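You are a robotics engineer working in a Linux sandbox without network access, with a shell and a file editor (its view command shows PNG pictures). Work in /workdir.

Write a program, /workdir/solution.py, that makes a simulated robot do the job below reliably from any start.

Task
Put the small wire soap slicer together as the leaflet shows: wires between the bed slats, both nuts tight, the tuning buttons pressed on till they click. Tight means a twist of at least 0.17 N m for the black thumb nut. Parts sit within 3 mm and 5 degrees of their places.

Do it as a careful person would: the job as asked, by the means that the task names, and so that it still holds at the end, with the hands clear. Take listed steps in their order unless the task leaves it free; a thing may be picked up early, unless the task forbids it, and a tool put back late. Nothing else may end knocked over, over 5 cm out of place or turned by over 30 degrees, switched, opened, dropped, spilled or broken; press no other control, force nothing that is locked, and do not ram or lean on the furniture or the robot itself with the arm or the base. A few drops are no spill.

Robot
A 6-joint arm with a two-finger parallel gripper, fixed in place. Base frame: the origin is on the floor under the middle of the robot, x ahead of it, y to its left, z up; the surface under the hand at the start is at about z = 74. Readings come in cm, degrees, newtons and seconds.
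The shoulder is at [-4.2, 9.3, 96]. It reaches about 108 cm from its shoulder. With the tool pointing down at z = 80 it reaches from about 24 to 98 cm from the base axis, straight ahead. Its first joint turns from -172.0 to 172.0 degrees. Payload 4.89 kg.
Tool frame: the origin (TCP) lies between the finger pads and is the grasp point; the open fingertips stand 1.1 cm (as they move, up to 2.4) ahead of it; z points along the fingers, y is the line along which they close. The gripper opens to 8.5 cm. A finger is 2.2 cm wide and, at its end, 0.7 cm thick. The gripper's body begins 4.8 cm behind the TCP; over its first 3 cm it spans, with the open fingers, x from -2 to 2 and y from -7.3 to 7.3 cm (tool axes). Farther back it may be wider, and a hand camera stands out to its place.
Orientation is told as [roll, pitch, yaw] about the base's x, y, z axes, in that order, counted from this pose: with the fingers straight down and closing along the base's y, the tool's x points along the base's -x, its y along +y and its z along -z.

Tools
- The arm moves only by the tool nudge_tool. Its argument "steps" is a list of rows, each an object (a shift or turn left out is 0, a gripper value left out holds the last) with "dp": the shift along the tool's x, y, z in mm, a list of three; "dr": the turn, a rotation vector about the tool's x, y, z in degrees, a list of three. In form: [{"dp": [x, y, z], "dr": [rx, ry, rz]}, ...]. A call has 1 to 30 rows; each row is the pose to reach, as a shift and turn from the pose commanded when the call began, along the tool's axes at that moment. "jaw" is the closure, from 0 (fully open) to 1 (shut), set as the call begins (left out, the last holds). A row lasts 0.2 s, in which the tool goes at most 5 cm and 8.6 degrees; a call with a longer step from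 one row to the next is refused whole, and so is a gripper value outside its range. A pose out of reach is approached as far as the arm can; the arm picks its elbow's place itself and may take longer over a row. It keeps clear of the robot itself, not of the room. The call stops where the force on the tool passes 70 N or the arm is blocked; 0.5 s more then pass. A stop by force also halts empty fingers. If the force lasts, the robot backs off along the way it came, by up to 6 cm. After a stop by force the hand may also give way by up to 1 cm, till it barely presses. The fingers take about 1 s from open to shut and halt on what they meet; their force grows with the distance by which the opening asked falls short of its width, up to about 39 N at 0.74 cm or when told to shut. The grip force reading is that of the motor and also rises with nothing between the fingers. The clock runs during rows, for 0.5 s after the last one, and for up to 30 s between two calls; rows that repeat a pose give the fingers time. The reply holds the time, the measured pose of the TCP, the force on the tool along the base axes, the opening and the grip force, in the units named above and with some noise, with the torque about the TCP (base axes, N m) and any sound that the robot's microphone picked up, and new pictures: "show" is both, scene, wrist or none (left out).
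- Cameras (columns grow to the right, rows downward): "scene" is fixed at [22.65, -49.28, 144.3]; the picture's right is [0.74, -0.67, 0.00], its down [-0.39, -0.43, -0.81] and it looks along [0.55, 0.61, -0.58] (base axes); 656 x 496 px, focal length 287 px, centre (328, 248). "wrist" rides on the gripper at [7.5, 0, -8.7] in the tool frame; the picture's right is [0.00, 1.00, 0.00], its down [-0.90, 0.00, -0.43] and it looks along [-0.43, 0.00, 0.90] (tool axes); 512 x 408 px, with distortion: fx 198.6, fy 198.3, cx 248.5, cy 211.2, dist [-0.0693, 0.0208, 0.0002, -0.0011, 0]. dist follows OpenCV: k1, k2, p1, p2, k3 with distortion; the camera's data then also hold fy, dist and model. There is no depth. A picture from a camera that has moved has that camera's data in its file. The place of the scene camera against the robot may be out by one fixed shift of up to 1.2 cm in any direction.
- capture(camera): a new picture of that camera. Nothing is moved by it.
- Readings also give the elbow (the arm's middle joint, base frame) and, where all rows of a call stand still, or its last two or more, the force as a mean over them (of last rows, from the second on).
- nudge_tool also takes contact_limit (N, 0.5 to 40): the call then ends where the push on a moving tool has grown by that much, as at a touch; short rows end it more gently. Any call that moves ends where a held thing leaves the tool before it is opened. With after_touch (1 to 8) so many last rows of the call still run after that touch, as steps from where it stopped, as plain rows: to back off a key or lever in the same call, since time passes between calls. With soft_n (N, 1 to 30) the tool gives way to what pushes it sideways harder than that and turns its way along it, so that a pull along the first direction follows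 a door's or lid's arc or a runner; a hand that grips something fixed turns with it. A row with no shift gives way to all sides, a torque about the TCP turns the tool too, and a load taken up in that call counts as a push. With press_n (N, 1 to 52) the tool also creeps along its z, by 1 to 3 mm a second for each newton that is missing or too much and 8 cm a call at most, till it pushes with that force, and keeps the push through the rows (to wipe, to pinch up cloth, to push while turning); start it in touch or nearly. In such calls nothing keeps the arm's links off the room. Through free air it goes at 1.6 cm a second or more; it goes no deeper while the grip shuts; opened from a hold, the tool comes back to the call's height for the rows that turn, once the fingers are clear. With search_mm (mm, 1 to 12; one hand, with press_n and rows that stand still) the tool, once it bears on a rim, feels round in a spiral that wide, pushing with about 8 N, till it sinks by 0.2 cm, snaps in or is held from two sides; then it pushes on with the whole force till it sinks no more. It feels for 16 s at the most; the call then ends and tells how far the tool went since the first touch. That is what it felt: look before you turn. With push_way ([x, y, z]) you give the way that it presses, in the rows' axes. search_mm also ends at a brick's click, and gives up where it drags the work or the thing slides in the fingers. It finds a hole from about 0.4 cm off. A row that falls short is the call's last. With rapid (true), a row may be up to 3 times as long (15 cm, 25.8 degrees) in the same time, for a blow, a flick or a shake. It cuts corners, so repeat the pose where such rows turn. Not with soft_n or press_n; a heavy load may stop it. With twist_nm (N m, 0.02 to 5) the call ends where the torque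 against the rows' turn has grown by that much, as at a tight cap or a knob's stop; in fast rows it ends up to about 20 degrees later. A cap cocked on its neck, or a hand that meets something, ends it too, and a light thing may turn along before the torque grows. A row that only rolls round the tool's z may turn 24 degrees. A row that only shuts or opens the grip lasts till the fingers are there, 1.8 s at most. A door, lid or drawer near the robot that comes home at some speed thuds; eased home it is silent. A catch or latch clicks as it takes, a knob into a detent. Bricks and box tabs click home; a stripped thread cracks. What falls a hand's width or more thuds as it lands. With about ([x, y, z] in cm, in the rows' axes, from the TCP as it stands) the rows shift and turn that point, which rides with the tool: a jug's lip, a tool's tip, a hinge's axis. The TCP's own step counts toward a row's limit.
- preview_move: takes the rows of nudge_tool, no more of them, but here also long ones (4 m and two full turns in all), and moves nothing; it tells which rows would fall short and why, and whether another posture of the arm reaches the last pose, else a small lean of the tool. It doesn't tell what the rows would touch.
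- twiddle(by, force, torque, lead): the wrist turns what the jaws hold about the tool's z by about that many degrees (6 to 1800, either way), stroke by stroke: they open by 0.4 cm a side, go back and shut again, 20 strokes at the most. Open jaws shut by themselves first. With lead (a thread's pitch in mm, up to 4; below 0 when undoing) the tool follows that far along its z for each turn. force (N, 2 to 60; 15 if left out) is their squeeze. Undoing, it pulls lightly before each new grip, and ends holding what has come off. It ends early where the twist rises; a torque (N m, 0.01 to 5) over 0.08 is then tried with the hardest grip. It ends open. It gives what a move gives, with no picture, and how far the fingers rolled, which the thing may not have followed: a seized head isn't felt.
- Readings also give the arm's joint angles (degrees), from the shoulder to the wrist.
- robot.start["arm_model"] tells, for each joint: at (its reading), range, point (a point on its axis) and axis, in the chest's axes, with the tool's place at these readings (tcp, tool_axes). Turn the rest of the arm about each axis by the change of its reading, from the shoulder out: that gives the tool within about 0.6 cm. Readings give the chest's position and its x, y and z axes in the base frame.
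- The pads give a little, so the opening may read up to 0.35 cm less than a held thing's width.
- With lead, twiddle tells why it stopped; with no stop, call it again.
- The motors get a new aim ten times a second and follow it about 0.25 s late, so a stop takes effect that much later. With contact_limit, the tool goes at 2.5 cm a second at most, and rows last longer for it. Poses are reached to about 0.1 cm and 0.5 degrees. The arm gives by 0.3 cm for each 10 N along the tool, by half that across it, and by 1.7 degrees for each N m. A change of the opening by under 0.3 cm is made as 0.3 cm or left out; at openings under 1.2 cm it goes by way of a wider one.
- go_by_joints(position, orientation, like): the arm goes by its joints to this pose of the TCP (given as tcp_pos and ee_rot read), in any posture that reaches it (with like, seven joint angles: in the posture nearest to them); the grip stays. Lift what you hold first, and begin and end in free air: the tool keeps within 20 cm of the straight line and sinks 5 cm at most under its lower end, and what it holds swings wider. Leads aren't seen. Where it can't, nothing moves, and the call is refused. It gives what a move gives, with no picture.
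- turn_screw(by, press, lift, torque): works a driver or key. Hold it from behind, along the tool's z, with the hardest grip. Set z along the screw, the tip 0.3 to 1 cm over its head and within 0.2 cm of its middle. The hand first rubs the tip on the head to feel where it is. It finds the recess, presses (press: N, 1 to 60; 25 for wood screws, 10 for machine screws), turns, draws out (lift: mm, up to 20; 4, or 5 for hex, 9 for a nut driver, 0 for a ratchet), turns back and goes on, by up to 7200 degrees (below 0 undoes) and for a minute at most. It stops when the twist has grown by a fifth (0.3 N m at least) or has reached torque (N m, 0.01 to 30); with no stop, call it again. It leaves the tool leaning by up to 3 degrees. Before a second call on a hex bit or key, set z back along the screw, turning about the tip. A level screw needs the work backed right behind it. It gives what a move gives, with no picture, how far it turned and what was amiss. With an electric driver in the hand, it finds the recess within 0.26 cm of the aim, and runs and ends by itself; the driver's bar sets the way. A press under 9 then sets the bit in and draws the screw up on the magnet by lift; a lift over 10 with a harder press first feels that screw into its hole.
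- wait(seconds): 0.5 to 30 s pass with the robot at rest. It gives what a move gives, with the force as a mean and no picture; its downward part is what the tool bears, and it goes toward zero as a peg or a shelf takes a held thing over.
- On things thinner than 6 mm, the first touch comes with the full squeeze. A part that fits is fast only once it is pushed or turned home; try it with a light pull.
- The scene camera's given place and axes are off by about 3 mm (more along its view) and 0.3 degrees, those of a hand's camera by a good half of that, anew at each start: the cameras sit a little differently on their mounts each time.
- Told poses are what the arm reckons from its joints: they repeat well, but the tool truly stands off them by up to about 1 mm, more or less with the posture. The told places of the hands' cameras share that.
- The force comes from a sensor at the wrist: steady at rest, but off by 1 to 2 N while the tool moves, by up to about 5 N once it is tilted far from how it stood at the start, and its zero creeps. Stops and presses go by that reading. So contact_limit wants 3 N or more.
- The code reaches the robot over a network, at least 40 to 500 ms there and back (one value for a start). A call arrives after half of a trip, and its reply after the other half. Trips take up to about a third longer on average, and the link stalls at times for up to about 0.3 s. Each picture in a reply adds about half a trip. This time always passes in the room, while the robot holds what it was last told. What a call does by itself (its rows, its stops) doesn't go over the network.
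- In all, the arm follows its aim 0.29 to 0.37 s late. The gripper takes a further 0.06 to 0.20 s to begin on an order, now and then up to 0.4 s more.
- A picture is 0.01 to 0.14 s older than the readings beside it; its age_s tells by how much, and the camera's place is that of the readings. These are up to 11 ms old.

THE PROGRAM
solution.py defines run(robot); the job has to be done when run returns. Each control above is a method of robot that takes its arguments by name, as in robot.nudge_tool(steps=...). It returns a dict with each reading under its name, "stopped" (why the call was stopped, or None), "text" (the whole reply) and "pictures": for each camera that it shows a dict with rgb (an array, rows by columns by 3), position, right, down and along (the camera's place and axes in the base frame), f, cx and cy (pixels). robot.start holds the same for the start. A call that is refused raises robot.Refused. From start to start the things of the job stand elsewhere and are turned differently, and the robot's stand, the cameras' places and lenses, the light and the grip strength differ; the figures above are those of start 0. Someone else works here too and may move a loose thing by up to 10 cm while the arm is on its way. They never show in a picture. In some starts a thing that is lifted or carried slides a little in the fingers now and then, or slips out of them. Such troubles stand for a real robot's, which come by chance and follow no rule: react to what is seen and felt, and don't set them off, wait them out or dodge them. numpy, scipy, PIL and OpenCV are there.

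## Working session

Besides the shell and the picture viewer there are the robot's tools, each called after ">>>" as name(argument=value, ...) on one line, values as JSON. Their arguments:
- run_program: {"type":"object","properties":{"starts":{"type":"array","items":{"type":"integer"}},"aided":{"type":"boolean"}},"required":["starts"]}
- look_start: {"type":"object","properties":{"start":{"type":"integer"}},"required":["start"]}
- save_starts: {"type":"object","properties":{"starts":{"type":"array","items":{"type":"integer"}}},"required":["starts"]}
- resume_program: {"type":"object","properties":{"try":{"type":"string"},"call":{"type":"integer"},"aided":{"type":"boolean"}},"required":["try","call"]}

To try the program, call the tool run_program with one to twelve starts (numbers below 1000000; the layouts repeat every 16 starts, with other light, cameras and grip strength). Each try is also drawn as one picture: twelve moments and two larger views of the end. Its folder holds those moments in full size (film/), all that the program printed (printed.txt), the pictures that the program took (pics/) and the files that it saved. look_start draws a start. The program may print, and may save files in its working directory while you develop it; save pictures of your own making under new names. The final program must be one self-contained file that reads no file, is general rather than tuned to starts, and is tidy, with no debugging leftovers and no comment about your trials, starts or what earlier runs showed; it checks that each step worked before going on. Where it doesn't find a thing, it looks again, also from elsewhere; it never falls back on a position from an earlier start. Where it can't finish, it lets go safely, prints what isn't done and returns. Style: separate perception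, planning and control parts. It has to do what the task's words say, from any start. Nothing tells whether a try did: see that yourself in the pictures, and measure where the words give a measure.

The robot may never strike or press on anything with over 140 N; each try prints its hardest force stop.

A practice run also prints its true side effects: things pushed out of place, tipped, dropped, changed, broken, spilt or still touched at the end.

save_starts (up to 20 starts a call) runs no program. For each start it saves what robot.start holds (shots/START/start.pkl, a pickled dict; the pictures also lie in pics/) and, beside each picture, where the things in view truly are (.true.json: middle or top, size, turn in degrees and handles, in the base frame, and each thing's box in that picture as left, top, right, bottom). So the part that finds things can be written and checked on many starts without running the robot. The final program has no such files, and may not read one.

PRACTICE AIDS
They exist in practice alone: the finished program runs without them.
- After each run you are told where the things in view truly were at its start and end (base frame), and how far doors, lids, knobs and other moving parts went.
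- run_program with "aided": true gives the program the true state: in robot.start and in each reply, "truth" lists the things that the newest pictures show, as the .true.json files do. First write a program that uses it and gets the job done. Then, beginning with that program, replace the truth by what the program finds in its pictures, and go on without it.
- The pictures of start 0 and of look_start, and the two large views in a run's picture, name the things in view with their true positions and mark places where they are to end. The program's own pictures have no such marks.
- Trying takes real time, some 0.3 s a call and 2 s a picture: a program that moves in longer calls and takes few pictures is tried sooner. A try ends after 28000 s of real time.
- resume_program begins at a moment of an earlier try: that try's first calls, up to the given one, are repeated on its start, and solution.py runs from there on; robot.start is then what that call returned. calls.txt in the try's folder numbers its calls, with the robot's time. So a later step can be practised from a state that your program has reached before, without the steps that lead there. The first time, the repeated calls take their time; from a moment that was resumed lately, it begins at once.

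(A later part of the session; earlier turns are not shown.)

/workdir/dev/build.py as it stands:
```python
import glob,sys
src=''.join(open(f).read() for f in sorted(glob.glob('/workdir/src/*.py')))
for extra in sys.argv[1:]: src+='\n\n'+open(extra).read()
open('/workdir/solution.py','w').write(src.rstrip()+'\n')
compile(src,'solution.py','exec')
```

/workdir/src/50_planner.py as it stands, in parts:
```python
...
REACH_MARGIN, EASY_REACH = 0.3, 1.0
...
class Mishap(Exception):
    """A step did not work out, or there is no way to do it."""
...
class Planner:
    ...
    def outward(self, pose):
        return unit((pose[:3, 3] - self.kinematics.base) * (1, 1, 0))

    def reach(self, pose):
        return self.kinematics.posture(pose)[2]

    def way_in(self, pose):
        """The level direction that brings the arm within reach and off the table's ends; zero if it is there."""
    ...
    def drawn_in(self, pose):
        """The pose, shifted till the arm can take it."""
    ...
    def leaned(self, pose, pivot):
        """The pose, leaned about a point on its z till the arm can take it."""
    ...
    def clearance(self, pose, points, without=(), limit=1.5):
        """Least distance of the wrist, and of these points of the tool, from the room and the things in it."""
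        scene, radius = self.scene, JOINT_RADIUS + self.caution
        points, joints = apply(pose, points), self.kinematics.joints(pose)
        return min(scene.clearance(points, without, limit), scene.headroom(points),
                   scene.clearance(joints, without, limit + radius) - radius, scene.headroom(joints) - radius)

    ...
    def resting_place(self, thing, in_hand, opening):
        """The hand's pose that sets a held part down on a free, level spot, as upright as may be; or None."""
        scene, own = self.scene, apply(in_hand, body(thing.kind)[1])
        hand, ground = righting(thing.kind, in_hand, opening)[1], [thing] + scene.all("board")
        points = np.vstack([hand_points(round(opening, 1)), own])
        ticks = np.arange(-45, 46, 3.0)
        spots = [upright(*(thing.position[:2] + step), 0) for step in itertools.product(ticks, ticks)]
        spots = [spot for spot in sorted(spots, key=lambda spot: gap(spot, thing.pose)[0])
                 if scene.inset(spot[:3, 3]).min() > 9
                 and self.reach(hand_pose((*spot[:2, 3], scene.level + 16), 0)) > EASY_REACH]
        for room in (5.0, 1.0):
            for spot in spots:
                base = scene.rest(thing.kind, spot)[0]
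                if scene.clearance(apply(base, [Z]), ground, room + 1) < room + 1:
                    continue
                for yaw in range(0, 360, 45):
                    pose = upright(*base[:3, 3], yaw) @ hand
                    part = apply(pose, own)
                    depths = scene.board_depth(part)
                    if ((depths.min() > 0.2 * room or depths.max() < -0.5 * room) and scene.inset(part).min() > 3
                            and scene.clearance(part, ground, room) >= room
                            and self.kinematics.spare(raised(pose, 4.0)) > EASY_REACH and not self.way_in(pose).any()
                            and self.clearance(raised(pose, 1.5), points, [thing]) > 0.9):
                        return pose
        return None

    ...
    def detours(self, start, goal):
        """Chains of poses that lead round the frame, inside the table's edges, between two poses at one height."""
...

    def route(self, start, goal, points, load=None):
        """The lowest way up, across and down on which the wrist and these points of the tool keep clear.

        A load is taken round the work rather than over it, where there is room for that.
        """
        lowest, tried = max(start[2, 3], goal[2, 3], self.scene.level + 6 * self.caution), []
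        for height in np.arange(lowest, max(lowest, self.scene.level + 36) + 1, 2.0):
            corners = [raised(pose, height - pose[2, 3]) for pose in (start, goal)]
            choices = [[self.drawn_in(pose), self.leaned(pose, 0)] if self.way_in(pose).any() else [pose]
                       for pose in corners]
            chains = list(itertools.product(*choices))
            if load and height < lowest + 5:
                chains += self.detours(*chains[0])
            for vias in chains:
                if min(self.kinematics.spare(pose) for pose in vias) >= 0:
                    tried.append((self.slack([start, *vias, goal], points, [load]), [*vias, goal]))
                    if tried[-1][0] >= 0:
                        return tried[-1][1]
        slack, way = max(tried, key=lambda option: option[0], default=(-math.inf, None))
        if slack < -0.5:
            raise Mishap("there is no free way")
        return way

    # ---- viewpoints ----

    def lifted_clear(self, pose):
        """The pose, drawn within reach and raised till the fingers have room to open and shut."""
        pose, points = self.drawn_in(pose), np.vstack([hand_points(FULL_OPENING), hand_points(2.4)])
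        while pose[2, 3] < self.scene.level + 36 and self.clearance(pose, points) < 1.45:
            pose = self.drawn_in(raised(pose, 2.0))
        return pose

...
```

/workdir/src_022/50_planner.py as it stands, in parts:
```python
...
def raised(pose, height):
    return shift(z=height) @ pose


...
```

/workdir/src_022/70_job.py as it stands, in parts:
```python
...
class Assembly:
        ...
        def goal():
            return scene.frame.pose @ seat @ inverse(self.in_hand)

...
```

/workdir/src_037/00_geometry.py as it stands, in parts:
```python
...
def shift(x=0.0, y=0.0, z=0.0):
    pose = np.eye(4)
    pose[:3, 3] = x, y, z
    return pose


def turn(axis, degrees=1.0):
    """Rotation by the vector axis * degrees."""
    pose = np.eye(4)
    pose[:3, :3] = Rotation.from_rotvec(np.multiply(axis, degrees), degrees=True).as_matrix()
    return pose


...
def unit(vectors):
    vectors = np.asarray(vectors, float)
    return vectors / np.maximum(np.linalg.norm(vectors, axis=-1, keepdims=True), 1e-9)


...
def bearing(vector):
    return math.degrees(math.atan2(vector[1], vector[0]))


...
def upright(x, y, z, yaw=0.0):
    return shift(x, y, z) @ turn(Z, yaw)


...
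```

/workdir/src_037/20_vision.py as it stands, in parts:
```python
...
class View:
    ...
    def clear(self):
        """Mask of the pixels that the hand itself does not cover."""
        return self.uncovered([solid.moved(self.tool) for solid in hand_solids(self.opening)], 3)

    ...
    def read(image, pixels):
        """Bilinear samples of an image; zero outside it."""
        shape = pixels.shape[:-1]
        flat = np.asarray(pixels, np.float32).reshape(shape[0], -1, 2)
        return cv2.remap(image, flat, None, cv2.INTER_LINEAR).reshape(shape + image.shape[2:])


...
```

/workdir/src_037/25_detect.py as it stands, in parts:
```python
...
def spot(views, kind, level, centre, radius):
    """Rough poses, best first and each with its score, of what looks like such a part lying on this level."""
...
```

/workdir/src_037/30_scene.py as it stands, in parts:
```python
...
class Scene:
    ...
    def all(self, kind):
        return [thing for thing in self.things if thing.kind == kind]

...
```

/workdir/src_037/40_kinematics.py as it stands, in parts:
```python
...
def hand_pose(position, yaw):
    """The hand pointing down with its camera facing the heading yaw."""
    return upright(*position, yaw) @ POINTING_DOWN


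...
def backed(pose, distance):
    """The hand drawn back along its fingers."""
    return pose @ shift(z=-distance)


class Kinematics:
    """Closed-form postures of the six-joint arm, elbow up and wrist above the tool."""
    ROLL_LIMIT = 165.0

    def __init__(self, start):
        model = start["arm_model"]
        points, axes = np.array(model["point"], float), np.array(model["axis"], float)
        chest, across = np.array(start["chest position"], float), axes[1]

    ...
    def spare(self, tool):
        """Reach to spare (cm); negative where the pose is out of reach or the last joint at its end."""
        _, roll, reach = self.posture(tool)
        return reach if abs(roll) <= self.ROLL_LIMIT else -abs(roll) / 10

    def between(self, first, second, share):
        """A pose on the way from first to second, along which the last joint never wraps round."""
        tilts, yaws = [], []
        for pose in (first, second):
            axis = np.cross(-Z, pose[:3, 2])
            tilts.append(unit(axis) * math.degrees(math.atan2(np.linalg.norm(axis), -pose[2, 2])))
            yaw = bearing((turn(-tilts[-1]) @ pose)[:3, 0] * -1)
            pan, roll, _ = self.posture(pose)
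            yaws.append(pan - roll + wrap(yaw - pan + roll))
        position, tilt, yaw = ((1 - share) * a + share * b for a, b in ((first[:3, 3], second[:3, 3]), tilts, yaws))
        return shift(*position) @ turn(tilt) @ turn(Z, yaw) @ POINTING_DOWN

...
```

```bash
cd /workdir; python - <<'E'
p='src/50_planner.py'; s=open(p).read()
s=s.replace('''                 and self.reach(hand_pose((*spot[:2, 3], scene.level + 16), 0)) > EASY_REACH]
''','''                 and self.reach(hand_pose((*spot[:2, 3], scene.level + 16), 0)) > EASY_REACH]
        top_inward = sorted(range(0, 360, 45), key=lambda yaw: round(
            (turn(Z, yaw) @ hand @ in_hand)[:3, 2] @ self.outward(thing.pose), 1))
''')
s=s.replace("                for yaw in range(0, 360, 45):\n                    pose = upright(*base","                for yaw in top_inward:\n                    pose = upright(*base")
s=s.replace("and self.clearance(raised(pose, 1.5), points, [thing]) > 0.9):","""and all(self.clearance(raised(pose, height), points, [thing]) > 0.9
                                    for height in np.arange(1.5, 20, 3))):""")
open(p,'w').write(s)
E
export OMP_NUM_THREADS=1 OPENBLAS_NUM_THREADS=1; python dev/stress.py 1 500 34 101 2>&1 | cut -c1-200 | tail -5;  python dev/stress.py 3 500 89 2>&1 | cut -c1-200 | tail -6
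(python dev/stress.py 4 1500 > /tmp/s1.txt 2>&1 &) ; python dev/stress.py 5 1500 > /tmp/s2.txt 2>&1; sleep 30; cat /tmp/s1.txt /tmp/s2.txt | cut -c1-260
```

```text
from [65.550 52.158 78.877 | yaw -49.30 lean 165.00] [-0.   -0.26 -0.97] w 3.5 -> ('[66.764 51.179 76.977 | yaw 135.00 lean 124.85]', array([ 0.82, -0.05, -0.57]), 55)
from [66.340 51.474 77.649 | yaw -44.76 lean 90.00] [ 1. -0.  0.] w 1.58 -> ('[65.992 51.822 74.336 | yaw 135.00 lean 15.00]', array([ 0.26, -0.  ,  0.97]), 55)
cases 102 with trouble 0
from [85.570 40.462 79.627 | yaw -132.65 lean 165.00] [-0.   -0.26 -0.97] w 3.5 -> ('[85.405 38.911 77.727 | yaw -90.00 lean 124.85]', array([-0.82, -0.05, -0.57]), 55)
from [85.435 38.566 78.550 | yaw 85.90 lean 90.00] [-1.  0.  0.] w 1.8 -> ('[87.335 38.566 76.050 | yaw 90.00 lean 90.00]', array([-1., -0., -0.]), 0)
from [85.728 38.566 77.965 | yaw 180.00 lean 90.00] [-1. -0.  0.] w 1.58 -> ('[85.728 38.566 74.750 | yaw -45.00 lean 0.00]', array([-0.,  0.,  1.]), 50)
cases 90 with trouble 0
Still running in the background as job /tmp/bash_jobs.1000/c8e47dedfd0d (pid 10589).
```

```bash
cat /tmp/s1.txt /tmp/s2.txt | cut -c1-240
```

```text
#10 94 button 12 lean 0 [13.7  0.3] {'there is no free grip on the button.': 11, 'GAVE UP the button could not be put in place': 1}
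#229 94 button 13 lean 90 [13.2 -6.7] {'there is no free grip on the button.': 10, 'GAVE UP the button could not be put in place': 1}
#312 82 button 13 lean 90 [-22.2 -12.5] {'there is no free way.': 9, 'GAVE UP the button could not be put in place': 1} 
    choose>search>look_around>look_from start [44.784 61.178 79.836 | yaw 180.00 lean 44.00] clr 1.15 goal [40.727 61.178 96.980 | yaw -50.56 lean 0.00] clr 1.50 spare 7.5 17.2
cases 416 with trouble 3
#27 84 nut 8 lean 90 [-2.8 15.9] {'there is no free way.': 10, 'GAVE UP the nut could not be put in place': 1} 
    mount>stand_up start [52.987 53.132 80.234 | yaw 127.62 lean 0.00] clr 1.50 goal [51.202 56.150 80.707 | yaw -59.40 lean 30.00] clr 0.81 spare 21.2 14.9
#73 81 button 10 lean 180 [-29.9 -17.9] {'there is no free way.': 8, 'GAVE UP the button could not be put in place': 1} 
    choose>search>look_around>look_from start [46.400 63.916 79.806 | yaw 180.00 lean 44.00] clr 1.41 goal [42.342 63.916 96.950 | yaw -50.13 lean 0.00] clr 1.50 spare 4.4 14.3
#244 82 nut 9 lean 90 [12.8 14.3] {'there is no free way.': 10, 'GAVE UP the nut could not be put in place': 1} 
    mount>stand_up>set_down start [82.042 48.795 79.516 | yaw 15.84 lean 24.81] clr 0.81 goal [83.508 39.137 79.723 | yaw -90.00 lean 55.00] clr 1.50 spare 10.7 12.6 
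    set_down start [82.042 48.795 79.516 | yaw 15.84 lean 24.81] clr 0.81 goal [83.508 39.137 79.723 | yaw -90.00 lean 55.00] clr 1.50 spare 10.7 12.6
#306 81 button 12 lean 180 [ -6.4 -16.7] {'there is no free way.': 8, 'GAVE UP the button could not be put in place': 1} 
    choose>search>look_around>look_from start [45.548 61.873 79.921 | yaw 180.00 lean 44.00] clr 0.58 goal [41.490 61.873 96.950 | yaw -50.67 lean 0.00] clr 1.50 spare 6.4 16.3
cases 440 with trouble 4
```

```bash
cd /workdir; python - <<'E'
p='src/50_planner.py'; s=open(p).read()
old=s[s.index('    def route(self'):s.index('    # ---- viewpoints')]
new='''    def crossings(self, start, goal, load):
        """Chains of poses, lowest first, that lead from over one pose to over another.

        A load is taken round the work rather than over it, where there is room for that.
        """
        lowest = max(start[2, 3], goal[2, 3], self.scene.level + 6 * self.caution)
        for height in np.arange(lowest, max(lowest, self.scene.level + 36) + 1, 2.0):
            corners = [raised(pose, height - pose[2, 3]) for pose in (start, goal)]
            choices = [[self.drawn_in(pose), self.leaned(pose, 0)] if self.way_in(pose).any() else [pose]
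                       for pose in corners]
            chains = list(itertools.product(*choices))
            yield from chains
            if load and height < lowest + 5:
                yield from self.detours(*chains[0])

    def exits(self, pose):
        """Ways from a pose to one over which there may be more room: staying, straightening up, backing out."""
        ends = [straightened(raised(pose, 2.0)), backed(pose, 7.0)]
        return [[pose]] + [[pose, end] for end in ends if not self.way_in(end).any()]

    def route(self, start, goal, points, load=None):
        """The lowest way up, across and down on which the wrist and these points of the tool keep clear."""
        for way_out, way_back in itertools.product(self.exits(start), self.exits(goal)):
            tried = []
            for vias in self.crossings(way_out[-1], way_back[-1], load):
                way = [*way_out, *vias, *way_back[::-1]]
                if min(self.kinematics.spare(pose) for pose in way[1:-1]) >= 0:
                    tried.append((self.slack(way, points, [load]), way[1:]))
                    if tried[-1][0] >= 0:
                        break
            slack, way = max(tried, key=lambda option: option[0], default=(-math.inf, None))
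            if slack >= -0.5:
                return way
        raise Mishap("there is no free way")

'''
s=s.replace(old,new); open(p,'w').write(s)
p='src/40_kinematics.py'; s=open(p).read()
s=s.replace('''class Kinematics:''','''def tilt_of(pose):
    """The rotation vector by which the hand is tipped from pointing down."""
    axis = np.cross(-Z, pose[:3, 2])
    return unit(axis) * math.degrees(math.atan2(np.linalg.norm(axis), -pose[2, 2]))


def straightened(pose):
    """The hand at the same place, pointing down."""
    return shift(*pose[:3, 3]) @ turn(-tilt_of(pose)) @ shift(*-pose[:3, 3]) @ pose


class Kinematics:''')
s=s.replace('''        tilts, yaws = [], []
        for pose in (first, second):
            axis = np.cross(-Z, pose[:3, 2])
            tilts.append(unit(axis) * math.degrees(math.atan2(np.linalg.norm(axis), -pose[2, 2])))
            yaw = bearing((turn(-tilts[-1]) @ pose)[:3, 0] * -1)
''','''        tilts, yaws = [tilt_of(first), tilt_of(second)], []
        for pose, tilt in zip((first, second), tilts):
            yaw = bearing((turn(-tilt) @ pose)[:3, 0] * -1)
''')
open(p,'w').write(s)
E
export OMP_NUM_THREADS=1 OPENBLAS_NUM_THREADS=1; (python dev/stress.py 4 550 312 2>&1 | grep -v ^from | cut -c1-220 > /tmp/s1.txt &) ; python dev/stress.py 5 550 27 73 244 306 2>&1 | grep -v ^from | cut -c1-220; cat /tmp/s1.txt
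```

```text
Still running in the background as job /tmp/bash_jobs.1000/8d1ecbc71cf5 (pid 11061).
```

```bash
sleep 60; cat /tmp/bash_jobs.1000/8d1ecbc71cf5/stdout /tmp/bash_jobs.1000/8d1ecbc71cf5/stderr; echo ---; cat /tmp/s1.txt; ps aux | grep stress | head
```

```text
---
cases 313 with trouble 0
agent    11092  0.0  0.0   4320  2664 ?        S    07:15   0:00 grep stress
```

```bash
cat /tmp/bash_jobs.1000/8d1ecbc71cf5/stdout; cd /workdir; export OMP_NUM_THREADS=1; V=1 timeout 200 python dev/stress.py 5 550 244 2>&1 | cut -c1-150 | awk '!s[$0]++' | awk 'NR<6 || NR%12==0' | head -24
```

```text
#27 84 nut 8 lean 90 [-2.8 15.9] {'there is no free way.': 10, 'GAVE UP the nut could not be put in place': 1} 
    mount>stand_up start [52.987 53.132 80.234 | yaw 127.62 lean 0.00] clr 1.50 goal [51.202 56.150 80.707 | yaw -59.40 lean 30.00] clr 0.81 spare 21.2 14.9
#244 82 nut 9 lean 90 [12.8 14.3] {'there is no free way.': 10, 'GAVE UP the nut could not be put in place': 1} 
    mount>stand_up>set_down start [82.042 48.795 79.516 | yaw 15.84 lean 24.81] clr 0.81 goal [83.508 39.137 79.723 | yaw -90.00 lean 55.00] clr 1.50 spare 10.7 12.6 
    set_down start [82.042 48.795 79.516 | yaw 15.84 lean 24.81] clr 0.81 goal [83.508 39.137 79.723 | yaw -90.00 lean 55.00] clr 1.50 spare 10.7 12.6
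cases 244 with trouble 2
cases 313 with trouble 0
slack -1.03 z 80 [82.548 50.025 80.314 | yaw 100.48 lean 0.00] pts -0.0 5.2 joints 2.5 24.0
slack -0.37 z 81 [81.846 48.625 81.331 | yaw 61.78 lean 17.99] pts 0.1 4.7 joints 2.5 21.3
slack -0.04 z 83 [81.580 48.094 81.331 | yaw 15.84 lean 24.81] pts 0.3 4.2 joints 2.5 19.3
slack -0.04 z 85 [81.580 48.094 81.331 | yaw 15.84 lean 24.81] pts 0.3 4.2 joints 2.5 19.3
slack -0.04 z 87 [81.580 48.094 81.331 | yaw 15.84 lean 24.81] pts 0.3 4.2 joints 2.5 19.3
slack -0.04 z 101 [81.580 48.094 81.331 | yaw 15.84 lean 24.81] pts 0.3 4.2 joints 2.5 19.3
slack -0.64 z 92 [82.042 48.795 81.550 | yaw 15.84 lean 24.81] pts 0.0 4.3 joints 2.5 19.6
slack -0.65 z 86 [82.042 48.795 81.382 | yaw 15.84 lean 24.81] pts 0.0 4.1 joints 2.5 19.4
slack -0.60 z 110 [82.042 48.795 81.674 | yaw 15.84 lean 24.81] pts 0.1 4.4 joints 2.5 19.7
```

```bash
cd /workdir; pkill -f stress.py; python dev/build.py; python dev/lint.py | head -2; cp solution.py dev/final_039.py; rm -rf src_039; cp -r src src_039
```

```text
lines 2380 long []
unused ['run']
```

>>> run_program(starts=[117,128])

```text
start 117: the program ran to its end; ended at 1064 s after 425 calls; force stops 0; side effects: none; picture: runs/040_start117/film.png
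truly, at the start (base frame, cm): slicer frame middle [55.3, 52.5, 76.8], turned -38.0 degrees; four wire arm middle [33.0, 74.7, 81.0], turned -34.0 degrees; bed slat middle [69.6, 39.8, 76.7], turned 126.0 degrees; bed slat middle [74.7, 36.4, 76.7], turned -45.0 degrees; bed slat middle [78.0, 33.1, 76.7], turned -45.0 degrees; bed slat middle [81.3, 29.7, 76.7], turned -45.0 degrees; bed slat middle [84.6, 26.4, 76.7], turned -45.0 degrees; bearing strap middle [95.0, 25.5, 74.4], turned 99.0 degrees; bearing strap middle [50.9, 30.3, 74.4], turned 122.0 degrees; tuning button middle [18.1, 67.5, 75.5], turned -34.0 degrees; tuning button middle [22.7, 64.4, 75.5], turned -34.0 degrees; tuning button middle [27.2, 61.3, 75.5], turned -34.0 degrees; tuning button middle [32.9, 56.4, 75.5], turned -126.0 degrees; black thumb nut middle [61.6, 28.8, 75.5], turned -45.0 degrees; black thumb nut middle [75.6, 16.1, 75.5], turned 0.0 degrees; slicer arm board middle [30.8, 71.6, 74.4], turned -34.0 degrees
truly, at the end (base frame, cm): slicer frame middle [55.2, 52.5, 76.8], turned -38.0 degrees; four wire arm middle [54.2, 51.2, 82.8], turned -38.0 degrees; bed slat middle [49.9, 55.0, 78.1], turned -38.0 degrees; bed slat middle [52.1, 53.2, 78.1], turned -38.0 degrees; bed slat middle [54.4, 51.5, 78.1], turned -38.0 degrees; bed slat middle [56.7, 49.7, 78.1], turned -38.0 degrees; bed slat middle [58.9, 47.9, 78.1], turned -38.0 degrees; bearing strap middle [67.9, 51.9, 78.4], turned -38.0 degrees; bearing strap middle [51.5, 64.7, 78.4], turned 142.0 degrees; tuning button middle [52.6, 42.2, 79.7], turned -116.0 degrees; tuning button middle [50.3, 44.0, 79.7], turned -102.0 degrees; tuning button middle [48.1, 45.7, 79.7], turned -102.0 degrees; tuning button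 middle [45.8, 47.5, 79.7], turned -73.0 degrees; black thumb nut middle [53.1, 66.7, 79.6], turned 53.0 degrees; black thumb nut middle [69.5, 53.9, 79.6], turned 61.0 degrees; soap slicer leaflet middle [77.0, 69.5, 87.3], turned -46.0 degrees
Trying again: the slat is not where it was.
Trying again: the slat slipped from the fingers.
The slicer is assembled.

start 128: the program ran to its end; ended at 1162 s after 416 calls; force stops 0; side effects: none; picture: runs/040_start128/film.png
truly, at the start (base frame, cm): slicer frame middle [52.0, 44.7, 76.8], turned 162.0 degrees; four wire arm middle [32.3, 69.2, 81.0], turned -38.0 degrees; bed slat middle [71.7, 34.0, 76.7], turned -45.0 degrees; bed slat middle [75.0, 30.7, 76.7], turned -45.0 degrees; bed slat middle [78.3, 27.4, 76.7], turned -45.0 degrees; bed slat middle [81.6, 24.1, 76.7], turned -45.0 degrees; bed slat middle [85.0, 20.8, 76.7], turned -45.0 degrees; bearing strap middle [82.8, 5.7, 74.4], turned -122.0 degrees; bearing strap middle [59.7, 13.2, 74.4], turned -135.0 degrees; tuning button middle [17.0, 63.1, 75.5], turned -38.0 degrees; tuning button middle [21.3, 59.7, 75.5], turned -38.0 degrees; tuning button middle [25.6, 56.3, 75.5], turned -38.0 degrees; tuning button middle [29.9, 52.9, 75.5], turned -38.0 degrees; black thumb nut middle [61.9, 23.1, 75.5], turned -45.0 degrees; black thumb nut middle [74.0, 11.0, 75.5], turned -45.0 degrees; slicer arm board middle [29.9, 66.2, 74.4], turned -38.0 degrees
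truly, at the end (base frame, cm): slicer frame middle [51.9, 44.6, 76.8], turned 162.0 degrees; four wire arm middle [52.5, 46.3, 82.8], turned 162.0 degrees; bed slat middle [57.8, 44.2, 78.1], turned 162.0 degrees; bed slat middle [55.1, 45.0, 78.1], turned 162.0 degrees; bed slat middle [52.4, 45.9, 78.1], turned 162.0 degrees; bed slat middle [49.7, 46.8, 78.1], turned 162.0 degrees; bed slat middle [46.9, 47.7, 78.1], turned 162.0 degrees; bearing strap middle [39.8, 40.9, 78.4], turned -18.0 degrees; bearing strap middle [59.6, 34.5, 78.4], turned -18.0 degrees; tuning button middle [51.0, 55.3, 79.7], turned -102.0 degrees; tuning button middle [53.7, 54.4, 79.7], turned -86.0 degrees; tuning button middle [56.4, 53.5, 79.7], turned -87.0 degrees; tuning button middle [59.1, 52.7, 79.7], turned -86.0 degrees; black thumb nut middle [58.8, 32.0, 79.6], turned 71.0 degrees; black thumb nut middle [39.0, 38.5, 79.6], turned 21.0 degrees; soap slicer leaflet middle [75.6, 61.4, 87.3], turned -45.0 degrees
Trying again: the slat slipped from the fingers.
The slicer is assembled.
```

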